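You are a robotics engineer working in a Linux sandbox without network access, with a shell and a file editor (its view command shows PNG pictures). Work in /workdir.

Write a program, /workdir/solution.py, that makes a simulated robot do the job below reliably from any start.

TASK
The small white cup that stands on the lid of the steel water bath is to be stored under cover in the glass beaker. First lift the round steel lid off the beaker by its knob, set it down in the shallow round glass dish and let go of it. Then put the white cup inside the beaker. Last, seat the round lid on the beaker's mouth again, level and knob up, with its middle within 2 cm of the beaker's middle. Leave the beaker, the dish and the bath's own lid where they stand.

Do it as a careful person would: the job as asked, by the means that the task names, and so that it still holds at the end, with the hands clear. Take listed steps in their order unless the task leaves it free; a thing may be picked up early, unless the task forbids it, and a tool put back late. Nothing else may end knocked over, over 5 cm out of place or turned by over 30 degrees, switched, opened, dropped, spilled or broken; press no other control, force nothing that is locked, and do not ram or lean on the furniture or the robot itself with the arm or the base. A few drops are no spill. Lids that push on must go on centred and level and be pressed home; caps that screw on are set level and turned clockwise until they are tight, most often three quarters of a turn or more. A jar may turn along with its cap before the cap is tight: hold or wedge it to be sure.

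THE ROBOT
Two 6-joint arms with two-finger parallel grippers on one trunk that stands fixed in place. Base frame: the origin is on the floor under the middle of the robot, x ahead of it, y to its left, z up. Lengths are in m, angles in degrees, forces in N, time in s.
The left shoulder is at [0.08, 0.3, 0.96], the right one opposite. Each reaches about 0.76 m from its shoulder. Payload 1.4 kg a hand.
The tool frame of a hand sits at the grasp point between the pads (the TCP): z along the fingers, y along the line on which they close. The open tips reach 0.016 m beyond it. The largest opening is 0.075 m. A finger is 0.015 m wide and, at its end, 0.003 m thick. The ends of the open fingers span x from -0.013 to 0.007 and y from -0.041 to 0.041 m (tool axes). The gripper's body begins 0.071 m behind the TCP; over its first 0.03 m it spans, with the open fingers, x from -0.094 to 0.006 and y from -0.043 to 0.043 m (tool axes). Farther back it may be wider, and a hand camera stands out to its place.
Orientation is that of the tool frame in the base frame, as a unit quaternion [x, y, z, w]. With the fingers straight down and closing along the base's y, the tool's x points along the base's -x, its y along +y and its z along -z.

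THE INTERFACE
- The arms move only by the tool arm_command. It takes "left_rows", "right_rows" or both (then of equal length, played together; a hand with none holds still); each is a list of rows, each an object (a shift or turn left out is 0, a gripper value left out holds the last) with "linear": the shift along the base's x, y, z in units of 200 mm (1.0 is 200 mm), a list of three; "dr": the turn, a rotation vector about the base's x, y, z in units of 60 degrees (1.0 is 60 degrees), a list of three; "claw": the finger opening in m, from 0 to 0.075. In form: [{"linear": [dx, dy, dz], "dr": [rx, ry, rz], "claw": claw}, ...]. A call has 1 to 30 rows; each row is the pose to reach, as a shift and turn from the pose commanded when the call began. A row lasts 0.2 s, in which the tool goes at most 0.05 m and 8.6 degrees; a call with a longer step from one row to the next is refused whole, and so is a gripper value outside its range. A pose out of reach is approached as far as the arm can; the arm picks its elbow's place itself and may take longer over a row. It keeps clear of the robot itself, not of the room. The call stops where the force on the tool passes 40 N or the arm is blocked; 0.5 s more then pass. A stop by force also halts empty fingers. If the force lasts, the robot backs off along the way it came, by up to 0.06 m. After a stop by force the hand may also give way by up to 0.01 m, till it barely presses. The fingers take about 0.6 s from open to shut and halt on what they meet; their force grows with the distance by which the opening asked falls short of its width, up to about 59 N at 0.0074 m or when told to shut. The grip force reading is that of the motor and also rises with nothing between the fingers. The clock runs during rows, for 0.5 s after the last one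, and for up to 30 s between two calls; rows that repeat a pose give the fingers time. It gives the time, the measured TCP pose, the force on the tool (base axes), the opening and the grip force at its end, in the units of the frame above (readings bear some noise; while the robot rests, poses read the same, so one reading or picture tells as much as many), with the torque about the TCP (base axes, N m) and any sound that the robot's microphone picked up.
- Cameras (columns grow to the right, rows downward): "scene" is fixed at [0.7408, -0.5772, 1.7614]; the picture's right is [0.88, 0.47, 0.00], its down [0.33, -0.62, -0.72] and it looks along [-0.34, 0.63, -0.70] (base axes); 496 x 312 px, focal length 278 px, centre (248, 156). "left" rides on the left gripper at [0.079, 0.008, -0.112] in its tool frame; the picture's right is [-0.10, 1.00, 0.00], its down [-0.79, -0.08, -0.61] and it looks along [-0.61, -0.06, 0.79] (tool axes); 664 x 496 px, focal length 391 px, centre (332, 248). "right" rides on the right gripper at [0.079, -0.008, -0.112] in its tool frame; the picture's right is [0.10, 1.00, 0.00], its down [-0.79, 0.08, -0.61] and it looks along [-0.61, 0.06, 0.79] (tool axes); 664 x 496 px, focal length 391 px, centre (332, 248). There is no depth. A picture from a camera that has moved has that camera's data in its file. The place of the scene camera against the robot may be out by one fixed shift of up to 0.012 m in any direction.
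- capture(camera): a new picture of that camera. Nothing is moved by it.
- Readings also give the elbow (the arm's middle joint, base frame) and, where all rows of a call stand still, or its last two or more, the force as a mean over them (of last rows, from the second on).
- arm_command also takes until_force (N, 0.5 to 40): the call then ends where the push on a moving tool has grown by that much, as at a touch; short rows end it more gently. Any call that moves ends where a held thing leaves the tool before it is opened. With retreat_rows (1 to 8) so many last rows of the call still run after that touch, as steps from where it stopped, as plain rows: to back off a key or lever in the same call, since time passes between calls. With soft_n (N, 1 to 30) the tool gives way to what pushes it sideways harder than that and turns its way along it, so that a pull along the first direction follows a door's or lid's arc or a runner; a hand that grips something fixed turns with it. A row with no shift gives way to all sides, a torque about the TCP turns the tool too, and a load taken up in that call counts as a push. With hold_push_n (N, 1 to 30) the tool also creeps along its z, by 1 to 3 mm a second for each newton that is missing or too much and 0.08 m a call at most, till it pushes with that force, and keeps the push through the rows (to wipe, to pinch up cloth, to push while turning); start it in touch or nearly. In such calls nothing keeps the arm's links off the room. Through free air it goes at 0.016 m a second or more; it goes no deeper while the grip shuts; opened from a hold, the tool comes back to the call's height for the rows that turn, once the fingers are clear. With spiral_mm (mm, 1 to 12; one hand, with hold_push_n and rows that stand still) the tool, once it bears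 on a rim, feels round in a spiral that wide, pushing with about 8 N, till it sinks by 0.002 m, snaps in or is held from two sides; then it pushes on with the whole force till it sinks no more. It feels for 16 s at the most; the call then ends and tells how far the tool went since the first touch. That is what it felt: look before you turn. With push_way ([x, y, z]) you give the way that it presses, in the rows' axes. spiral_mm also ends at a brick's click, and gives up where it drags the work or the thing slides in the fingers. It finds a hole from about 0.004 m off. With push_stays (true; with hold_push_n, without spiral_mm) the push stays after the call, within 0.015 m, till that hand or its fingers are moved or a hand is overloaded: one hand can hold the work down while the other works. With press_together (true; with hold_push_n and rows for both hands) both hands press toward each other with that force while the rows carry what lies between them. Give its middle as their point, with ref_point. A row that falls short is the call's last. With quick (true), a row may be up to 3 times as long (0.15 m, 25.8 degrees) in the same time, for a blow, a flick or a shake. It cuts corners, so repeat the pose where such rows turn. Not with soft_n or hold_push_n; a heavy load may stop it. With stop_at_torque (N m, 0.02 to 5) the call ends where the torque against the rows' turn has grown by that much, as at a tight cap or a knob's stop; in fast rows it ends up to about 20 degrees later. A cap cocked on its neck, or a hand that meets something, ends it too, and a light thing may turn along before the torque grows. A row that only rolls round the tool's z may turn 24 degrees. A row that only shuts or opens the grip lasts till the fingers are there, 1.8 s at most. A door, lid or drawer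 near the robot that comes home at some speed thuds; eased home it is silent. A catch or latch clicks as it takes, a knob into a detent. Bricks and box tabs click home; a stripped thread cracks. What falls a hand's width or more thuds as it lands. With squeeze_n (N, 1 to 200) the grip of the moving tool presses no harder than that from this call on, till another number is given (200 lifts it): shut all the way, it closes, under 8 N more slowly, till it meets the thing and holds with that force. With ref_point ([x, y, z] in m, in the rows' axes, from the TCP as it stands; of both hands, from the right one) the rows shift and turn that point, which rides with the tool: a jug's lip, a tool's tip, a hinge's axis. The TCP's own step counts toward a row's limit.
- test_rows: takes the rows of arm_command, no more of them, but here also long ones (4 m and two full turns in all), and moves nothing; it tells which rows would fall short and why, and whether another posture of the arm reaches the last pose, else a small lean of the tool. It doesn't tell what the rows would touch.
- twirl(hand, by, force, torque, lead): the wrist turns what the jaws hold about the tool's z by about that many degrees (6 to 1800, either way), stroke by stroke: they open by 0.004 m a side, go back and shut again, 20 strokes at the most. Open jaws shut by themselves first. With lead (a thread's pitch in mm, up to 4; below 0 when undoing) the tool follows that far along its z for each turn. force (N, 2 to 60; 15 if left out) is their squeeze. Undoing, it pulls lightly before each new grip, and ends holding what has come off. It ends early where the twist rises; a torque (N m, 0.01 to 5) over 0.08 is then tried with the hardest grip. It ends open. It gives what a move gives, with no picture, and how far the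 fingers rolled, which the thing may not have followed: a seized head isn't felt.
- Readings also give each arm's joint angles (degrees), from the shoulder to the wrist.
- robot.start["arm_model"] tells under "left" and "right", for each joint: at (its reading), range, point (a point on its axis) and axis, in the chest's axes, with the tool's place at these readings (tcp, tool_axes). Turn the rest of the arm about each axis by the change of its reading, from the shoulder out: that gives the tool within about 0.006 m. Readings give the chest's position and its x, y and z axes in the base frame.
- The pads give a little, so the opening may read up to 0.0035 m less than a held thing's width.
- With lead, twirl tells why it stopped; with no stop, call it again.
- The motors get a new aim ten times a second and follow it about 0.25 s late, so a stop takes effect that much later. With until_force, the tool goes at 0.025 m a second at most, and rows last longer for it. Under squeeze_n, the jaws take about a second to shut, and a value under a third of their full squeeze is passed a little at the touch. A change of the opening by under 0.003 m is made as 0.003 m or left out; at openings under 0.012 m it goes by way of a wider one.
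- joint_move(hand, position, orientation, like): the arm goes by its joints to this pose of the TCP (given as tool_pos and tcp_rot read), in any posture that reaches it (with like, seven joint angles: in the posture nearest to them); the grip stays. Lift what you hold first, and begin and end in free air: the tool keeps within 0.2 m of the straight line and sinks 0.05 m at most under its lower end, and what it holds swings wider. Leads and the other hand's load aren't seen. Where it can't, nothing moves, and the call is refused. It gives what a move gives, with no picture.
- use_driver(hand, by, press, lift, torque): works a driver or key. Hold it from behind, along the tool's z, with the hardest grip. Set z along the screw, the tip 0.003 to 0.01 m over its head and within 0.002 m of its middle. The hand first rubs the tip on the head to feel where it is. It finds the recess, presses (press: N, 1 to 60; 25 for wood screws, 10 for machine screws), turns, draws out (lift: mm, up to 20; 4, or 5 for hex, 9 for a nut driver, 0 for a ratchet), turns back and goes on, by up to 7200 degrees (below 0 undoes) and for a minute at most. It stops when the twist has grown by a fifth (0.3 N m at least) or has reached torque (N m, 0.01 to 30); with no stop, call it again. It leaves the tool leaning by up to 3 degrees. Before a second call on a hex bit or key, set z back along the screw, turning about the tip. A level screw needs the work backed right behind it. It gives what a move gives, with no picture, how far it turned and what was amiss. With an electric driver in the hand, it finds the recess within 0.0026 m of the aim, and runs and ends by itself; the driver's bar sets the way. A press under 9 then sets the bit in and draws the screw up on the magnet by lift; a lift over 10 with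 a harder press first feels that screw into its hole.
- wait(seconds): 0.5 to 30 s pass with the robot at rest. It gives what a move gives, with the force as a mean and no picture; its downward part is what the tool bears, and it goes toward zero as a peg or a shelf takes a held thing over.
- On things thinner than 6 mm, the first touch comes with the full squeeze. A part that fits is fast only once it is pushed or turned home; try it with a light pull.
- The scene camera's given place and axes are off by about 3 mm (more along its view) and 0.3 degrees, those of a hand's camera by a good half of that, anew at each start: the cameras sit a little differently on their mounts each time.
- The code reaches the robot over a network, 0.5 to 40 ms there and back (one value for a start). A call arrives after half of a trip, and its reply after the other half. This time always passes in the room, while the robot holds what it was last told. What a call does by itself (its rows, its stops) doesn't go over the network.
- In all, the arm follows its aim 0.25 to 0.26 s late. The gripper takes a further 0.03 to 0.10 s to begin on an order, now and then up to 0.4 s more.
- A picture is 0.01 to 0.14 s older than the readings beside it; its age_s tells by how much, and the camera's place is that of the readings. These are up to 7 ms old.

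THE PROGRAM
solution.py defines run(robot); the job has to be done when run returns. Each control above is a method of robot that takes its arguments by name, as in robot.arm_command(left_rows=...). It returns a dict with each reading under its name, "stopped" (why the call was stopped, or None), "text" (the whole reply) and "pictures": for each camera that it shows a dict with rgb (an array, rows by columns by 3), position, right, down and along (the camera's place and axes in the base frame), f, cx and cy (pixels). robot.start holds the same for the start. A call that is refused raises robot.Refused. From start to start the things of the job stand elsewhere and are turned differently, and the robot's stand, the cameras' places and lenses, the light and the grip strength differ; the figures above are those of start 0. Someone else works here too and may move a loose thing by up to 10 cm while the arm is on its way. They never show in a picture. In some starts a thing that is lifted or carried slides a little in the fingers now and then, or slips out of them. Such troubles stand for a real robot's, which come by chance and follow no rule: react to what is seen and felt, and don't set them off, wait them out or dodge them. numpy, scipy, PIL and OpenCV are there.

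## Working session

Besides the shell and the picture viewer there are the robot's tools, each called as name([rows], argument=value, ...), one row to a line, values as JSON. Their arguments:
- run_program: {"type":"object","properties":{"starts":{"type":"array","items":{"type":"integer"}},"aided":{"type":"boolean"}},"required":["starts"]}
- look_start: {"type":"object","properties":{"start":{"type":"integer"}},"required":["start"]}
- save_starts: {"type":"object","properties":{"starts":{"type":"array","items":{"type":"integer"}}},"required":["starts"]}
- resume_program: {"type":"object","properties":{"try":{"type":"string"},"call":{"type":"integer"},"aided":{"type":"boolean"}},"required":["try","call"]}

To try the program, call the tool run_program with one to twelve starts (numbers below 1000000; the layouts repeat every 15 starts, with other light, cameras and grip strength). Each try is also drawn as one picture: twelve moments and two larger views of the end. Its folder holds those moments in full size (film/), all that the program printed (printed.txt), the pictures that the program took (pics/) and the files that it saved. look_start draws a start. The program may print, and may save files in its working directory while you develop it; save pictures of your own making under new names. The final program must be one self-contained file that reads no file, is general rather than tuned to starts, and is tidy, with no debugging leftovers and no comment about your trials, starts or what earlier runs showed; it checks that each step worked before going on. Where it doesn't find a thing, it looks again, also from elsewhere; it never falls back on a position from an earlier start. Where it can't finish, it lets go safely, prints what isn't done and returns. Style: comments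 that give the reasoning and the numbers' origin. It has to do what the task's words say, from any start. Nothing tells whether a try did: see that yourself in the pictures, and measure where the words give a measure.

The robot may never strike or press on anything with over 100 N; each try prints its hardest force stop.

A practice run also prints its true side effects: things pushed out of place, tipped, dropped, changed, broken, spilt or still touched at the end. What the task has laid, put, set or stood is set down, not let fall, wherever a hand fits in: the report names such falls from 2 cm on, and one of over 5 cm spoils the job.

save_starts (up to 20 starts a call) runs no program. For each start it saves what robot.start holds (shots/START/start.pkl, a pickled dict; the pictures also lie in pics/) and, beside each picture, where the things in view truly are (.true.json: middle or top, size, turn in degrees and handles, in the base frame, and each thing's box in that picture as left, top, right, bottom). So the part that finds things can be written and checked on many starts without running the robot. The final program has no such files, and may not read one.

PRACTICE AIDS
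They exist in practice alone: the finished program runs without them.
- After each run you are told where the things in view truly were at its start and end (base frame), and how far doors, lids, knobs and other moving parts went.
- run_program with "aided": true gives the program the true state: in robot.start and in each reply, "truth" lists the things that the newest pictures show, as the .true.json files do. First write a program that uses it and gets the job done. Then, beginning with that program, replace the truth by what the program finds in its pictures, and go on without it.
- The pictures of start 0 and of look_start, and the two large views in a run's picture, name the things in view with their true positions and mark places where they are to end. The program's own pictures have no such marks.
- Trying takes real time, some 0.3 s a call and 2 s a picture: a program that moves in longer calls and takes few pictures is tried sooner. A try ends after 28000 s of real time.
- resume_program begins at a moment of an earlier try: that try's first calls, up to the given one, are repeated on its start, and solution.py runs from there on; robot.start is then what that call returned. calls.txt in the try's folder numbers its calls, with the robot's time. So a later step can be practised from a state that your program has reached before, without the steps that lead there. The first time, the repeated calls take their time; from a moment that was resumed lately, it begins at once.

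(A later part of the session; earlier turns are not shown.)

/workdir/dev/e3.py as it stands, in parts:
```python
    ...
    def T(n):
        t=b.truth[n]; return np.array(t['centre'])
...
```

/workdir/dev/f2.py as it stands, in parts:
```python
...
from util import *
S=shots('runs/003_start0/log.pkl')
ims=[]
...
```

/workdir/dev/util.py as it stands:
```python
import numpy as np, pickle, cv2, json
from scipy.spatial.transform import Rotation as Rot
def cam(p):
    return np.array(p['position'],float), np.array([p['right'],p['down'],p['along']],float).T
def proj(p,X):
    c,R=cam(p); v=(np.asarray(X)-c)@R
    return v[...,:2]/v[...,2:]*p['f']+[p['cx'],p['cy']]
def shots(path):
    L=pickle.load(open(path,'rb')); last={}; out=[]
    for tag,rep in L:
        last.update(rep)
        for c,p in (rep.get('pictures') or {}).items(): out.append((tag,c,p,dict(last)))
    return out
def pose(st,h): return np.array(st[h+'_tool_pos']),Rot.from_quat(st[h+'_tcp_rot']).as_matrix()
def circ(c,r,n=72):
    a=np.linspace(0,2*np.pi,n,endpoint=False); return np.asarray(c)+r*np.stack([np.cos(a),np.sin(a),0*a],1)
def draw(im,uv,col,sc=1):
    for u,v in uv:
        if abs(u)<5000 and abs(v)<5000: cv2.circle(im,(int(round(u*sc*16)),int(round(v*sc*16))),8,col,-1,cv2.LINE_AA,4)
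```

```bash
cd /workdir; cat > dev/manh.py <<'E'
import sys,glob; sys.path.insert(0,'dev')
from util import *; from kin import Kin
np.set_printoptions(precision=2,suppress=True,linewidth=200)
lsd=cv2.createLineSegmentDetector()
def manh(p):
    g=cv2.cvtColor(p['rgb'],cv2.COLOR_RGB2GRAY)
    S=lsd.detect(g)[0][:,0].astype(float)+0.5
    ln=np.hypot(S[:,0]-S[:,2],S[:,1]-S[:,3])
    mid=(S[:,1]+S[:,3])/2
    k=(ln>18); S=S[k]; ln=ln[k]
    c,R=cam(p)
    a=np.c_[(S[:,:2]-[p['cx'],p['cy']])/p['f'],np.ones(len(S))]@R.T; b=np.c_[(S[:,2:]-[p['cx'],p['cy']])/p['f'],np.ones(len(S))]@R.T
    n=np.cross(a,b); n/=np.linalg.norm(n,axis=1)[:,None]
    g=np.radians(np.arange(-8,8.1,1.0)); W=np.stack(np.meshgrid(g,g,g,indexing='ij'),-1).reshape(-1,3)
    E=Rot.from_rotvec(W).as_matrix()
    d=np.abs(np.einsum('kij,nj->kni',E,n)).min(2)
    sc=(np.minimum(ln,120)*np.exp(-(d/0.012)**2/2)).sum(1); E=E[np.argmax(sc)]
    for s in (0.012,0.01,0.008,0.006,0.005,0.005):
        m=n@E.T; ax=np.abs(m).argmin(1); r=m[np.arange(len(m)),ax]; J=np.cross(m,np.eye(3)[ax])
        w=np.minimum(ln,120)**2*np.exp(-(r/s)**2/2)/30**2/0.005**2
        H=J.T@(J*w[:,None])+np.eye(3)*100
        E=Rot.from_rotvec(-np.linalg.solve(H,J.T@(w*r))).as_matrix()@E
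    return E,np.degrees(np.sqrt(np.diag(np.linalg.inv(H))))
if __name__=='__main__':
  for f in sys.argv[1:]:
    S=shots(f); print(f)
    for tag,c,p,st in S:
        if c=='scene' or tag=='start': continue
        E,sd=manh(p); t,R=pose(st,c); w=Rot.from_matrix(E).as_rotvec()
        print(c[0],np.array(st[c+'_joint angles'])[[0,1,3,4,5,6]].round().astype(int),'base',np.degrees(w),'tool',np.degrees(R.T@w),'sd',sd.max().round(2))
E
python3 dev/manh.py runs/005_start{1,4,7,13}/log.pkl
```

```text
runs/005_start1/log.pkl
l [ 0 -4 35 84 90  0] base [-1.57  1.53  1.13] tool [-0.35  1.51 -1.91] sd 0.06
l [-9  8 32 78 83 -4] base [-1.93  1.32  0.96] tool [ 0.06  1.34 -2.15] sd 0.06
l [-7 14 35 69 84 -3] base [-1.8   1.9   1.16] tool [-0.17  1.9  -2.13] sd 0.06
l [-6  9 55 46 84 -2] base [-2.01  1.8   1.09] tool [-0.32  1.79 -2.27] sd 0.05
l [-5 17 45 47 86 -2] base [-2.    1.72  1.14] tool [-0.43  1.72 -2.25] sd 0.04
l [-9 27 26 63 73 -8] base [-2.01  1.84  1.  ] tool [ 0.03  1.48 -2.5 ] sd 0.05
l [ 10  27  16  71 105   7] base [-1.08  1.59  0.63] tool [-0.22  1.69 -1.09] sd 0.05
l [ 11  22  22  75 110  10] base [-1.04  1.67  0.97] tool [-0.55  1.83 -1.07] sd 0.06
l [ 37 -16 105  47  88  -2] base [0.55 1.78 1.62] tool [-0.63  1.72 -1.65] sd 0.05
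l [ 54 -18 137  -1 120  15] base [0.52 1.04 0.86] tool [-0.84  1.15 -0.24] sd 0.06
r [-25  -8  80  82  90   0] base [-1.78 -2.78  2.48] tool [-0.72 -3.28 -2.4 ] sd 0.06
r [-1 -8 80 81 89 -1] base [-0.57 -3.37  2.18] tool [-0.49 -3.36 -2.22] sd 0.09
r [30 -8 80 81 90 -1] base [ 0.47 -3.3   2.56] tool [-0.04 -3.09 -2.84] sd 0.04
r [16 -8 89 68 90  1] base [-0.24 -3.13  2.44] tool [-0.29 -2.95 -2.64] sd 0.09
r [16 -2 90 56 90  1] base [-0.45 -2.94  2.34] tool [-0.41 -2.72 -2.6 ] sd 0.06
r [15 -2 96 44 90  0] base [-0.79 -3.28  2.09] tool [-0.19 -2.95 -2.64] sd 0.07
r [ 11  -1  99  39  77 -14] base [-0.78 -3.56  1.78] tool [ 0.48 -2.69 -3.  ] sd 0.06
r [ 19  -1  93  49 101  14] base [-0.48 -2.95  2.08] tool [-0.93 -2.94 -1.93] sd 0.07
r [-14   6  79  70  91   0] base [-1.26 -3.25  2.8 ] tool [-0.82 -3.49 -2.68] sd 0.06
r [-14  12  92  46  90   0] base [-0.33 -5.7   9.71] tool [-5.81 -5.57 -7.88] sd 0.18
runs/005_start4/log.pkl
l [ 1 -7 40 82 90  0] base [-0.41  1.02  0.51] tool [-0.28  1.02 -0.58] sd 0.08
l [-25   3  35  83  68 -12] base [-1.61  1.22  0.64] tool [ 0.2   1.23 -1.72] sd 0.06
l [-20   4  46  69  72 -10] base [-1.46  1.32  1.08] tool [-0.26  1.31 -1.8 ] sd 0.07
l [-17   0  66  46  74  -6] base [-1.44  1.36  1.15] tool [-0.58  1.35 -1.75] sd 0.05
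l [-14   7  58  46  76  -5] base [-1.28  1.48  0.79] tool [-0.32  1.48 -1.47] sd 0.04
l [-19  13  46  58  64 -12] base [-1.46  1.32  0.78] tool [-0.05  1.05 -1.84] sd 0.04
l [  8   6  48  61 106   7] base [-0.05  1.4   0.46] tool [-0.49  1.38 -0.02] sd 0.05
l [  2   4  32  86 108  11] base [-0.33  1.63  0.35] tool [-0.43  1.65  0.03] sd 0.12
l [ 37 -17 105  46  88  -2] base [1.55 0.9  0.85] tool [-1.04  1.68 -0.14] sd 0.05
l [ 54 -17 136  -2 120  15] base [1.81 0.25 0.71] tool [-1.29  0.88  1.18] sd 0.06
r [-26  -7  80  81  90  -1] base [ 1.45  0.31 -1.  ] tool [-0.62  0.89  1.43] sd 0.05
r [ 0 -8 80 81 90  0] base [ 0.01  0.91 -0.7 ] tool [0.32 0.91 0.62] sd 0.08
r [30 -7 79 81 90  1] base [-0.29  1.04 -0.99] tool [0.22 1.05 1.  ] sd 0.05
r [25 10 71 69 90  0] base [-0.26  0.97 -0.79] tool [0.24 0.99 0.77] sd 0.06
r [25 18 68 59 90  0] base [-0.17  1.25 -0.72] tool [0.11 1.21 0.81] sd 0.07
r [25 18 74 46 90  0] base [-0.15  1.43 -0.85] tool [0.22 1.36 0.94] sd 0.07
r [ 22  17  78  41  78 -12] base [-0.16  1.64 -0.52] tool [-0.27  1.37  1.01] sd 0.07
r [ 27  17  70  53 101  13] base [-0.91  2.13 -9.12] tool [6.43 2.22 6.5 ] sd 0.15
r [ 17 -15  99  72  91   0] base [ 0.21  0.98 -0.67] tool [-0.15  0.9   0.8 ] sd 0.05
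r [ 16 -11 115  46  90   0] base [ 0.12  1.26 -0.77] tool [-0.03  1.17  0.91] sd 0.06
runs/005_start7/log.pkl
l [ 0 -5 36 85 90  0] base [ 1.23  4.46 -0.87] tool [0.25 4.46 1.49] sd 0.07
l [ 16  15  19  84 104   8] base [ 2.92  4.88 -0.61] tool [-0.83  4.88  2.86] sd 0.06
l [ 13  14  34  70 102   6] base [ 2.54  4.47 -0.82] tool [-0.49  4.47  2.64] sd 0.06
l [ 12  11  54  47 101   4] base [ 2.46  4.87 -0.63] tool [-0.32  4.86  2.53] sd 0.06
l [ 11  18  44  47 100   4] base [ 2.44  4.7  -0.56] tool [-0.23  4.71  2.47] sd 0.05
l [ 7 24 32 59 88 -1] base [ 1.99  4.73 -0.67] tool [0.13 5.   1.34] sd 0.05
l [ 17  31  16  69 103   6] base [ 3.    4.77 -0.85] tool [-0.36  4.88  2.93] sd 0.05
l [ 18  28  18  70 107   8] base [ 3.27  4.89 -0.63] tool [-0.8   4.85  3.29] sd 0.04
l [ 36 -16 106  47  87  -2] base [ 4.22  3.06 -0.53] tool [-0.58  5.05  1.27] sd 0.04
l [ 55 -16 136   0 122  16] base [ 6.04  2.02 -0.48] tool [-1.58  3.99  4.74] sd 0.06
r [-25  -8  81  81  90   0] base [ 0.26 -4.66  1.07] tool [-2.43 -4.13 -0.02] sd 0.06
r [ 0 -8 78 81 90  0] base [0.09 0.02 0.93] tool [-0.53  0.02 -0.77] sd 0.12
r [30 -8 80 81 90  0] base [-1.31  0.28  0.87] tool [ 0.51  0.89 -1.22] sd 0.04
r [-11   1  82  68  90  -1] base [-0.02  1.02  1.31] tool [-0.48  1.   -1.24] sd 0.08
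r [-11   8  79  58  90   0] base [-0.19  1.15  1.22] tool [-0.37  1.09 -1.23] sd 0.07
r [-11   8  85  44  90   0] base [-0.25  1.04  1.04] tool [-0.38  0.98 -1.07] sd 0.07
r [-14   8  90  39  77 -13] base [-0.37  2.69 -3.51] tool [2.62 2.69 2.36] sd 0.11
r [ -8   8  83  50 101  13] base [-0.31  0.8   2.87] tool [-1.4   0.61 -2.57] sd 0.08
r [-25  11  73  71  91   1] base [0.01 0.74 1.15] tool [-0.2   0.65 -1.19] sd 0.05
r [-26  18  84  48  90   0] base [0.25 2.6  0.91] tool [ 0.33  2.44 -1.25] sd 0.06
runs/005_start13/log.pkl
l [ 0 -4 36 84 90  0] base [-1.62 -0.59  1.7 ] tool [-0.85 -0.59 -2.19] sd 0.06
l [-36  10  25  87  58 -19] base [-1.69 -0.21  1.52] tool [-0.57 -0.2  -2.2 ] sd 0.06
l [-30  11  38  73  64 -16] base [-1.59 -0.02  1.83] tool [-0.85 -0.03 -2.27] sd 0.06
l [-27   5  59  49  65 -10] base [-1.95 -0.07  1.74] tool [-0.94 -0.08 -2.44] sd 0.05
l [-23  11  52  48  69  -8] base [-1.97 -0.11  1.53] tool [-0.8  -0.11 -2.36] sd 0.04
l [-27  20  35  63  57 -16] base [-1.73  0.14  1.57] tool [-0.75 -0.14 -2.21] sd 0.04
l [-3  7 48 60 96  3] base [-1.6  -0.62  1.55] tool [-0.7  -0.35 -2.18] sd 0.05
l [-13   3  32  84  96   4] base [-1.38 -0.74  1.45] tool [-0.51 -0.22 -2.07] sd 0.11
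l [ 37 -17 104  48  88  -3] base [-0.43 -0.22  2.24] tool [-1.46 -0.43 -1.71] sd 0.05
l [ 54 -17 137  -2 120  15] base [-1.44 -0.29  1.55] tool [-0.92 -0.78 -1.76] sd 0.04
r [-25  -7  80  81  90   0] base [-2.47  3.18  3.69] tool [ 1.57  1.83 -4.9 ] sd 0.05
r [ 0 -8 80 81 90  0] base [-0.02  1.41  3.35] tool [-1.52  1.42 -2.98] sd 0.1
r [30 -8 80 81 90  0] base [-5.23 -0.83  3.4 ] tool [ 2.86  1.85 -5.29] sd 0.05
r [28  0 82 68 90  0] base [-5.43 -0.91  3.4 ] tool [ 2.77  1.8  -5.57] sd 0.04
r [28  6 82 56 90  0] base [-5.55 -0.91  3.12] tool [ 2.57  1.86 -5.6 ] sd 0.06
r [28  6 87 44 90  0] base [-5.8  -0.8   2.48] tool [ 2.43  2.04 -5.51] sd 0.06
r [ 25   6  91  39  77 -13] base [-5.43 -1.34  2.08] tool [ 1.95  2.71 -4.95] sd 0.06
r [ 31   7  84  50 101  14] base [-6.08 -0.19  2.43] tool [ 2.95  1.27 -5.71] sd 0.08
r [-6  8 78 70 90  0] base [0.06 1.66 4.3 ] tool [-1.68  1.64 -3.97] sd 0.1
r [-6 14 89 47 90  0] base [-0.04  7.85 -6.76] tool [4.09 7.82 5.43] sd 0.07
```

```bash
cd /workdir; cat > dev/tips.py <<'E'
import sys,glob; sys.path.insert(0,'dev')
from util import *
np.set_printoptions(precision=1,suppress=True,linewidth=200)
rows=[]
for h in ('right','left'):
  for side in (-1,1):
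    ims=[]
    for s in range(15):
        st=pickle.load(open(f'shots/{s}/start.pkl','rb')); p=st['pictures'][h]; t,R=pose(st,h)
        uv=proj(p,t+R@np.array([0.006,side*0.0375,0.016]))
        c0=np.array({('right',-1):(224,185),('right',1):(436,204),('left',-1):(228,204),('left',1):(440,185)}[h,side])
        im=p['rgb'][c0[1]-20:c0[1]+20,c0[0]-15:c0[0]+15,::-1]; im=cv2.resize(im,None,fx=4,fy=4,interpolation=cv2.INTER_CUBIC)
        q=(uv-c0+[15,20])*4; cv2.circle(im,(int(q[0]),int(q[1])),3,(0,0,255),-1)
        ims.append(im)
    rows.append(np.hstack(ims))
cv2.imwrite('dev/a.png',np.vstack(rows))
E
python3 dev/tips.py
```

```text
(no output)
```

View /workdir/dev/a.png

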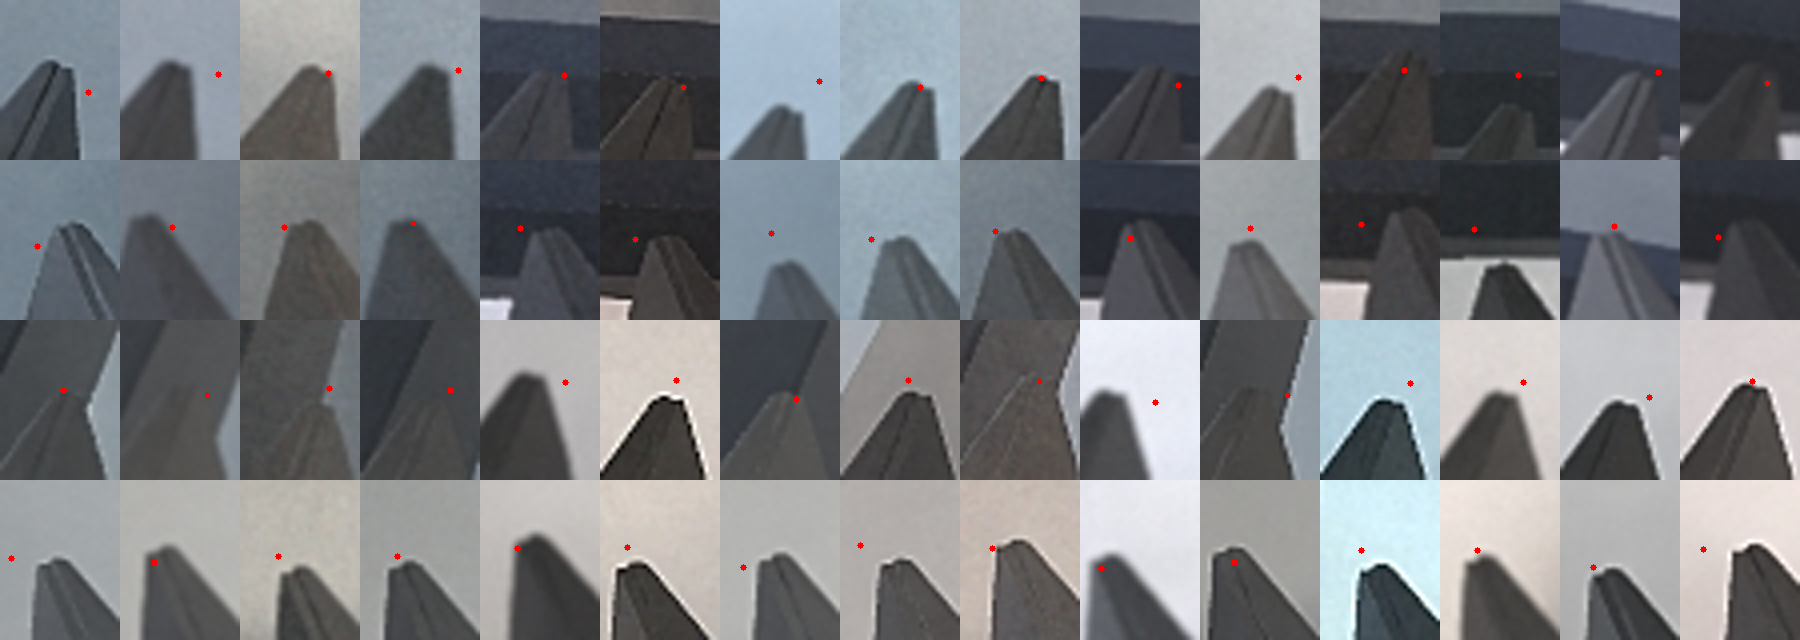

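```bash
cd /workdir; cat > dev/z.py <<'E'
import sys; sys.path.insert(0,'dev')
from util import *
S=shots('runs/003_start0/log.pkl'); T=shots('runs/004_start0/log.pkl')
ims=[]
for p in (S[3][2],S[12][2]):
    im=p['rgb'][170:,:,::-1]; im=(np.clip(im/160.,0,1)**0.7*255).astype(np.uint8); im=cv2.resize(im,None,fx=2.5,fy=2.5,interpolation=cv2.INTER_CUBIC)
    for x in range(0,664,50): cv2.line(im,(int(x*2.5),0),(int(x*2.5),15),(0,0,255),1); cv2.putText(im,str(x),(int(x*2.5),28),0,0.45,(0,0,255),1)
    for y in range(200,496,50): cv2.line(im,(0,int((y-170)*2.5)),(15,int((y-170)*2.5)),(0,0,255),1); cv2.putText(im,str(y),(18,int((y-170)*2.5)),0,0.45,(0,0,255),1)
    ims.append(im)
print(S[3][3]['right_width'],S[12][3]['right_width'])
cv2.imwrite('dev/a.png',np.vstack(ims))
E
python3 dev/z.py
```

```text
0.075 0.0295
```

View /workdir/dev/a.png

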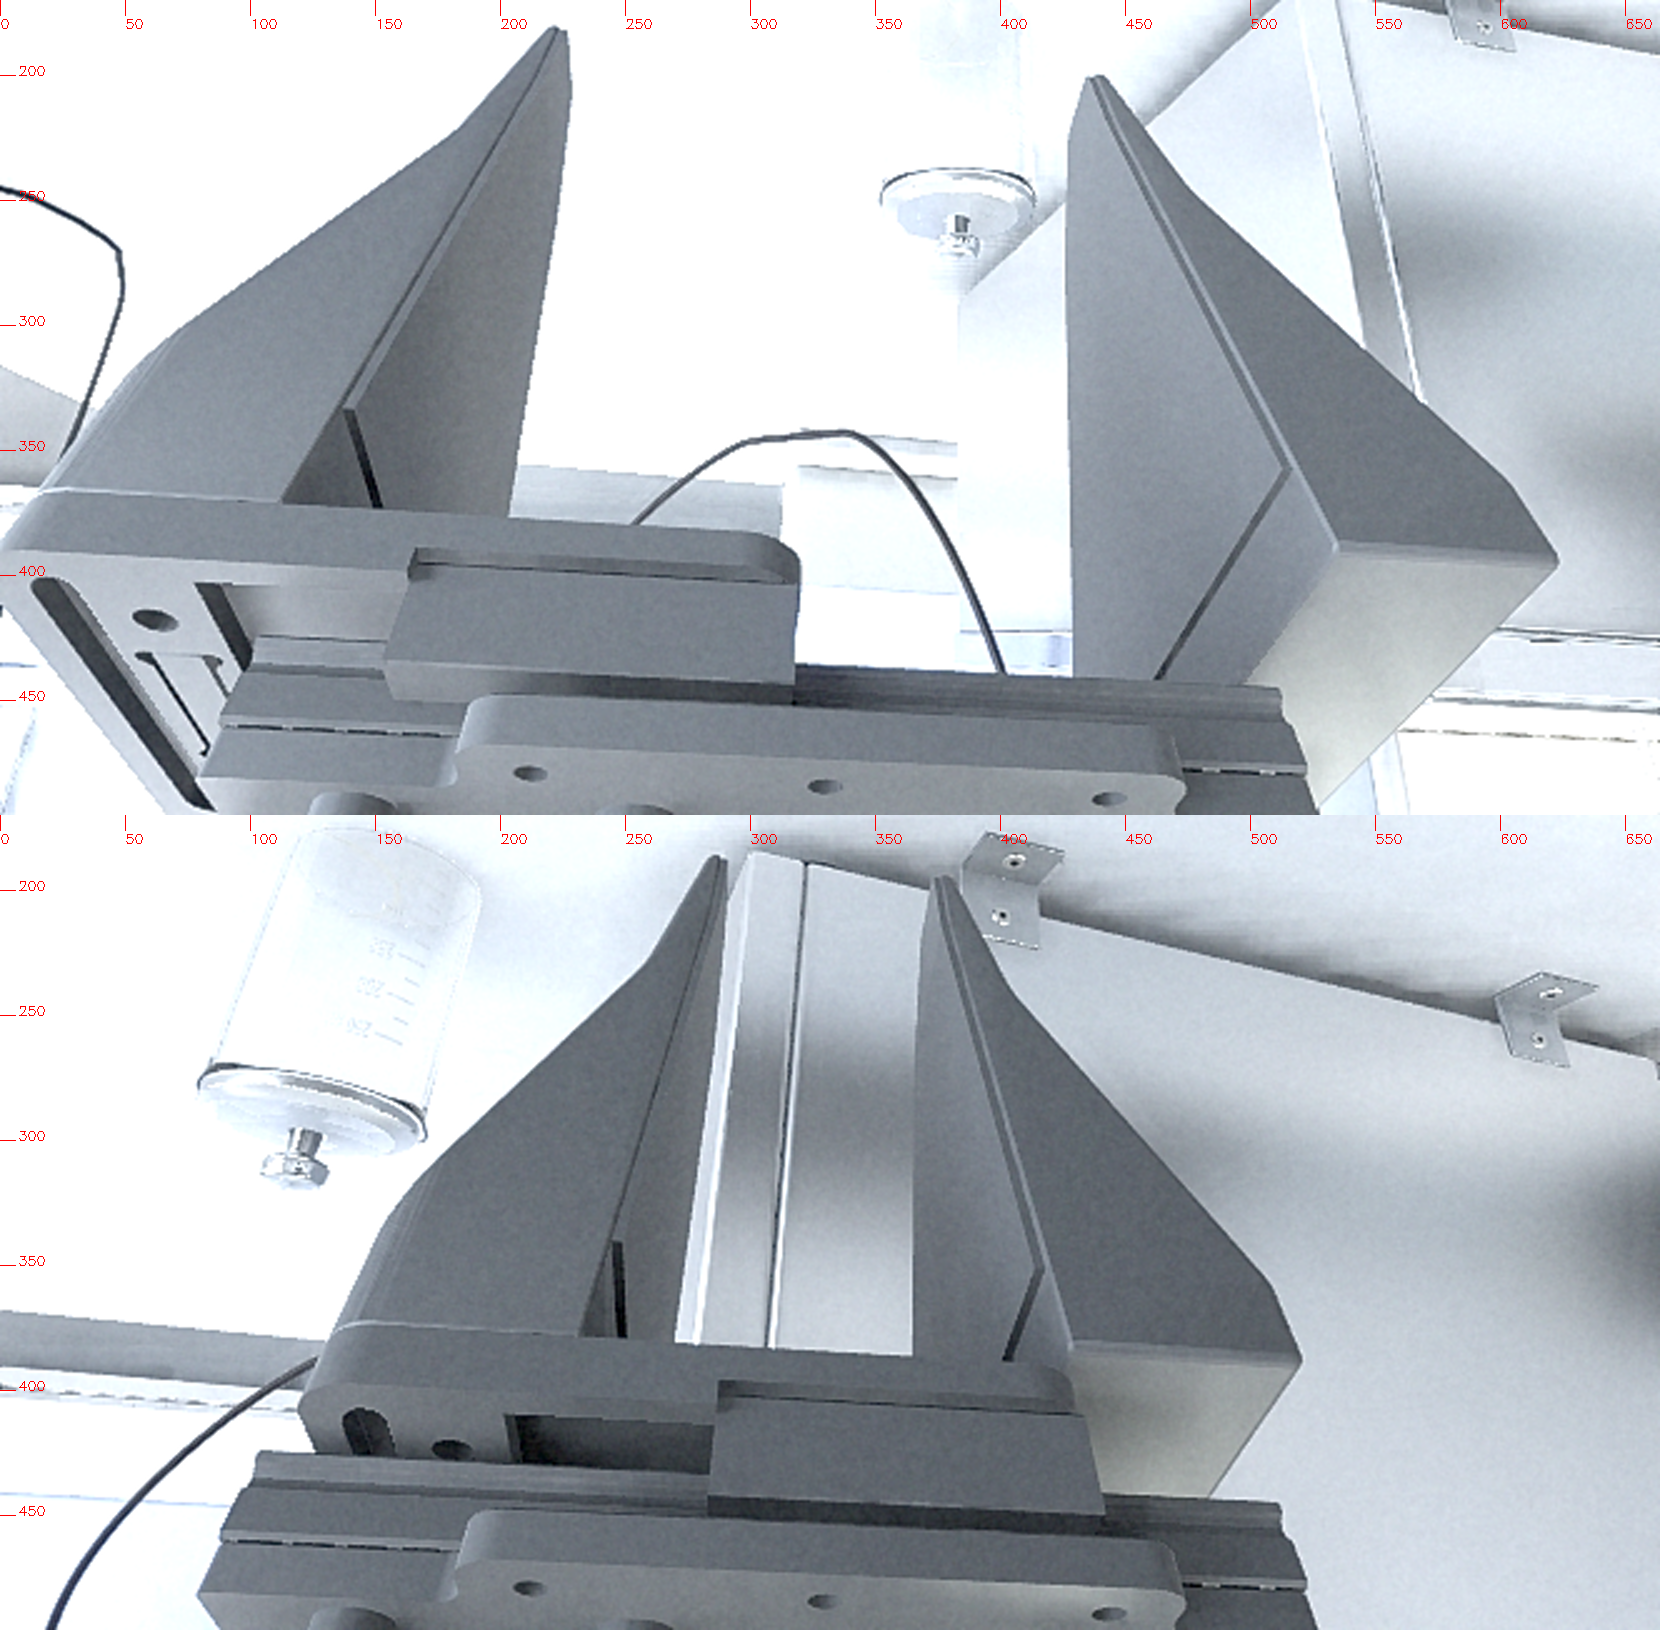

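```bash
cd /workdir; cat > dev/tri.py <<'E'
import sys; sys.path.insert(0,'dev')
from util import *
np.set_printoptions(precision=4,suppress=True,linewidth=200)
for h in ('right','left'):
    P=[];Rs=[]
    for s in range(15):
        st=pickle.load(open(f'shots/{s}/start.pkl','rb')); p=st['pictures'][h]; t,R=pose(st,h); c,Rc=cam(p)
        P.append(R.T@(c-t)); Rs.append(R.T@Rc)
    m=Rot.from_matrix(Rs).mean()
    print(h,np.mean(P,0),np.std(P,0),m.as_matrix().T,np.degrees((Rot.from_matrix(Rs)*m.inv()).as_rotvec().std(0)))
    if h=='right': c0=np.mean(P,0); R0=m.as_matrix()
pts={'L tip in':(567,31,726,858),'L tip out':(551,28,711,857),'L knee':(460,127,645,965),'L shoulder':(175,335,400,1200),'L back':(572,90,728,915),'L pad':(356,409,622,1242),
'R tip in':(1086,77,934,877),'R tip out':(1104,76,951,877),'R knee':(1192,190,1017,995),'R shoulder':(1510,482,1270,1283),'R base out':(1559,561,1302,1360),'R base in':(1338,548,1073,1347),'R back':(1069,135,921,935),'R pad':(1283,469,1033,1268)}
for k,(a,b,c,d) in pts.items():
    sg=-1 if k[0]=='L' else 1; A=np.zeros((3,3));B=np.zeros(3)
    for u,v,w in ((a/2.5,b/2.5+170,0.075),(c/2.5,(d-815)/2.5+170,0.0295)):
        r=R0@np.array([(u-332)/391.1,(v-248)/391.1,1]); r/=np.linalg.norm(r); M=np.eye(3)-np.outer(r,r); A+=M; B+=M@(c0-[0,sg*w/2,0])
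    print(k,np.linalg.solve(A,B)*1e3)
E
python3 dev/tri.py
```

```text
right [ 0.0787 -0.0076 -0.1116] [0.0007 0.0008 0.0002] [[ 0.0977  0.9952  0.0002]
 [-0.787   0.0773 -0.6121]
 [-0.6092  0.0596  0.7908]] [0.0644 0.0608 0.0655]
left [ 0.0789  0.0074 -0.1126] [0.0009 0.0007 0.0002] [[-0.0978  0.9952  0.0001]
 [-0.7873 -0.0773 -0.6117]
 [-0.6087 -0.0599  0.7911]] [0.084  0.0636 0.0552]
L tip in [ 8.2576 -1.0643 13.7029]
L tip out [ 8.6803 -3.1782 13.1403]
L knee [  7.1342  -8.8995 -11.6086]
L shoulder [  2.0938 -27.5813 -45.4526]
L back [ 0.2375 -0.2766 10.9198]
L pad [  8.8898  -4.2647 -56.3413]
R tip in [ 8.2398 -0.1441 13.4115]
R tip out [ 9.0202  2.1696 12.6182]
R knee [  7.2831   8.4924 -12.341 ]
R shoulder [  9.4124  24.4241 -56.807 ]
R base out [  9.2308  24.4315 -64.5717]
R base in [  9.4111   4.6877 -64.6964]
R back [-0.8068 -0.8078 11.4646]
R pad [ 10.1466   2.3593 -57.4481]
```

```bash
cd /workdir; ls; ls dev runs; cat dev/base.py; cat dev/util.py; cat dev/kin.py
```

```text
dev
pics
runs
shots
solution.py
start0
dev:
a.png
b.png
base.py
crop.png
crop.py
e1.py
e2.py
e3.py
f1.py
f2.py
fr.py
kin.py
m0.png
m1.png
m2.png
m3.png
manh.py
mont.py
sheet.py
tips.py
tri.py
util.py
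z.py

runs:
002_start1
003_start0
004_start0
005_start1
005_start10
005_start13
005_start4
005_start7
import numpy as np, pickle, json
from scipy.spatial.transform import Rotation as Rot
def ori(yaw,pitch,roll=0):
    return Rot.from_euler('z',yaw,degrees=True).as_matrix()@Rot.from_euler('y',-pitch,degrees=True).as_matrix()@np.diag([-1,1,-1.])@Rot.from_euler('z',roll,degrees=True).as_matrix()
LOG=[]
class Bot:
    def __init__(s,robot):
        s.r=robot; s.last=dict(robot.start); s.truth={}
        s.note(robot.start,'start')
    def note(s,rep,tag):
        s.last.update({k:v for k,v in rep.items()})
        for t in (rep.get('truth') or []):
            if isinstance(t,dict) and 'name' in t: s.truth[t['name']]=t
        LOG.append((tag,rep))
        return rep
    def pose(s,h):
        return np.array(s.last[h+'_tool_pos']),Rot.from_quat(s.last[h+'_tcp_rot']).as_matrix()
    def show(s,h,tag,p=None,R=None):
        a,b=s.pose(h); e=''
        if p is not None: e=f'err mm {np.round((a-p)*1e3,1)} deg {np.round(np.degrees(Rot.from_matrix(b@R.T).as_rotvec()),1)}'
        print(f"{s.last['clock']:.1f} {h} {tag} p {a} {e} F {s.last[h+'_wrist_force']} w {s.last[h+'_width']} g {s.last[h+'_gripper_force']} q {s.last[h+'_joint angles']} stop {s.last['stopped']}")
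    def go(s,h,p=None,R=None,claw=None,step=0.03,hold=1,tag='',**kw):
        a,b=s.pose(h)
        p=a if p is None else np.array(p,float); R=b if R is None else R
        d=p-a; w=np.degrees(Rot.from_matrix(R@b.T).as_rotvec())
        n=int(max(1,np.ceil(np.linalg.norm(d)/step),np.ceil(np.linalg.norm(w)/7)))
        rows=[{'linear':list(d*f/0.2),'dr':list(w*f/60)} for f in list(np.arange(1,n+1)/n)+[1]*hold]
        if claw is not None:
            for r in rows: r['claw']=claw
        rep=s.r.arm_command(**{h+'_rows':rows},**kw); rep['cmd']=(h,rows); s.note(rep,'go '+h+' '+tag)
        s.show(h,tag,p,R); return rep
    def grip(s,h,w,**kw):
        rep=s.note(s.r.arm_command(**{h+'_rows':[{'claw':w}]},**kw),'grip'); s.show(h,'grip'); return rep
    def cap(s,c,tag=''):
        return s.note(s.r.capture(camera=c),'cap '+c+' '+tag)
    def save(s):
        pickle.dump(LOG,open('log.pkl','wb'))
import numpy as np, pickle, cv2, json
from scipy.spatial.transform import Rotation as Rot
def cam(p):
    return np.array(p['position'],float), np.array([p['right'],p['down'],p['along']],float).T
def proj(p,X):
    c,R=cam(p); v=(np.asarray(X)-c)@R
    return v[...,:2]/v[...,2:]*p['f']+[p['cx'],p['cy']]
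def shots(path):
    L=pickle.load(open(path,'rb')); last={}; out=[]
    for tag,rep in L:
        last.update(rep)
        for c,p in (rep.get('pictures') or {}).items(): out.append((tag,c,p,dict(last)))
    return out
def pose(st,h): return np.array(st[h+'_tool_pos']),Rot.from_quat(st[h+'_tcp_rot']).as_matrix()
def circ(c,r,n=72):
    a=np.linspace(0,2*np.pi,n,endpoint=False); return np.asarray(c)+r*np.stack([np.cos(a),np.sin(a),0*a],1)
def draw(im,uv,col,sc=1):
    for u,v in uv:
        if abs(u)<5000 and abs(v)<5000: cv2.circle(im,(int(round(u*sc*16)),int(round(v*sc*16))),8,col,-1,cv2.LINE_AA,4)
import numpy as np, pickle
from scipy.spatial.transform import Rotation as Rot
from scipy.optimize import least_squares
class Kin:
    def __init__(s,start,hand):
        m=start['arm_model'][hand]; k=[i for i,a in enumerate(m['axis']) if np.any(a)]
        s.k=k
        s.at=np.radians(m['at'])[k]; s.rng=np.radians(m['range'])[k]
        c=np.array(start['chest position'])
        s.pt=np.array(m['point'])[k]+c; s.ax=np.array(m['axis'])[k]; s.ax/=np.linalg.norm(s.ax,axis=1)[:,None]
        s.tcp=np.array(m['tcp'])+c; s.R=Rot.from_matrix(np.array(m['tool_axes']).T).as_matrix()
    def fk(s,q,full=False):
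        R=np.eye(3);t=np.zeros(3);P=[];A=[]
        for i in range(6):
            P.append(R@s.pt[i]+t);A.append(R@s.ax[i])
            r=Rot.from_rotvec(s.ax[i]*(q[i]-s.at[i])).as_matrix()
            t=R@(s.pt[i]-r@s.pt[i])+t;R=R@r
        if full: return R@s.tcp+t,R@s.R,np.array(P),np.array(A)
        return R@s.tcp+t,R@s.R
    def ik(s,p,R,q0=None):
        if q0 is None:
            q0=s.at.copy(); q0[0]=np.arctan2(p[1]-s.pt[0][1],p[0]-s.pt[0][0])*s.ax[0][2]; q0[5]=0
        def f(q):
            a,b=s.fk(q); return np.r_[a-p,0.2*Rot.from_matrix(b@R.T).as_rotvec()]
        lo=s.rng[:,0].copy(); lo[2]=np.radians(14)
        r=least_squares(f,np.clip(q0,lo+1e-3,s.rng[:,1]-1e-3),bounds=(lo,s.rng[:,1]))
        return r.x,np.linalg.norm(r.fun)
def ori(yaw,pitch,roll=0):
    return Rot.from_euler('z',yaw,degrees=True).as_matrix()@Rot.from_euler('y',-pitch,degrees=True).as_matrix()@np.diag([-1,1,-1.])@Rot.from_euler('z',roll,degrees=True).as_matrix()
if __name__=='__main__':
    d=pickle.load(open('shots/0/start.pkl','rb'))
    L=Kin(d,'left');Rr=Kin(d,'right')
    print(ori(0,30))
    for z in (0.92,0.94,1.0,1.03,1.06,1.1,1.2,1.23,1.26,1.3):
        out=[]
        for p in (0,15,25,35,45,55,60,65,70,80,90):
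            ok=[r for r in np.arange(0.2,0.76,0.01) if L.ik(np.array([0.06+r,0.3,z]),ori(0,p))[1]<5e-4]
            out.append(f'{p}:{min(ok):.2f}-{max(ok):.2f}' if ok else f'{p}:--')
        print(z,' '.join(out),flush=True)
```

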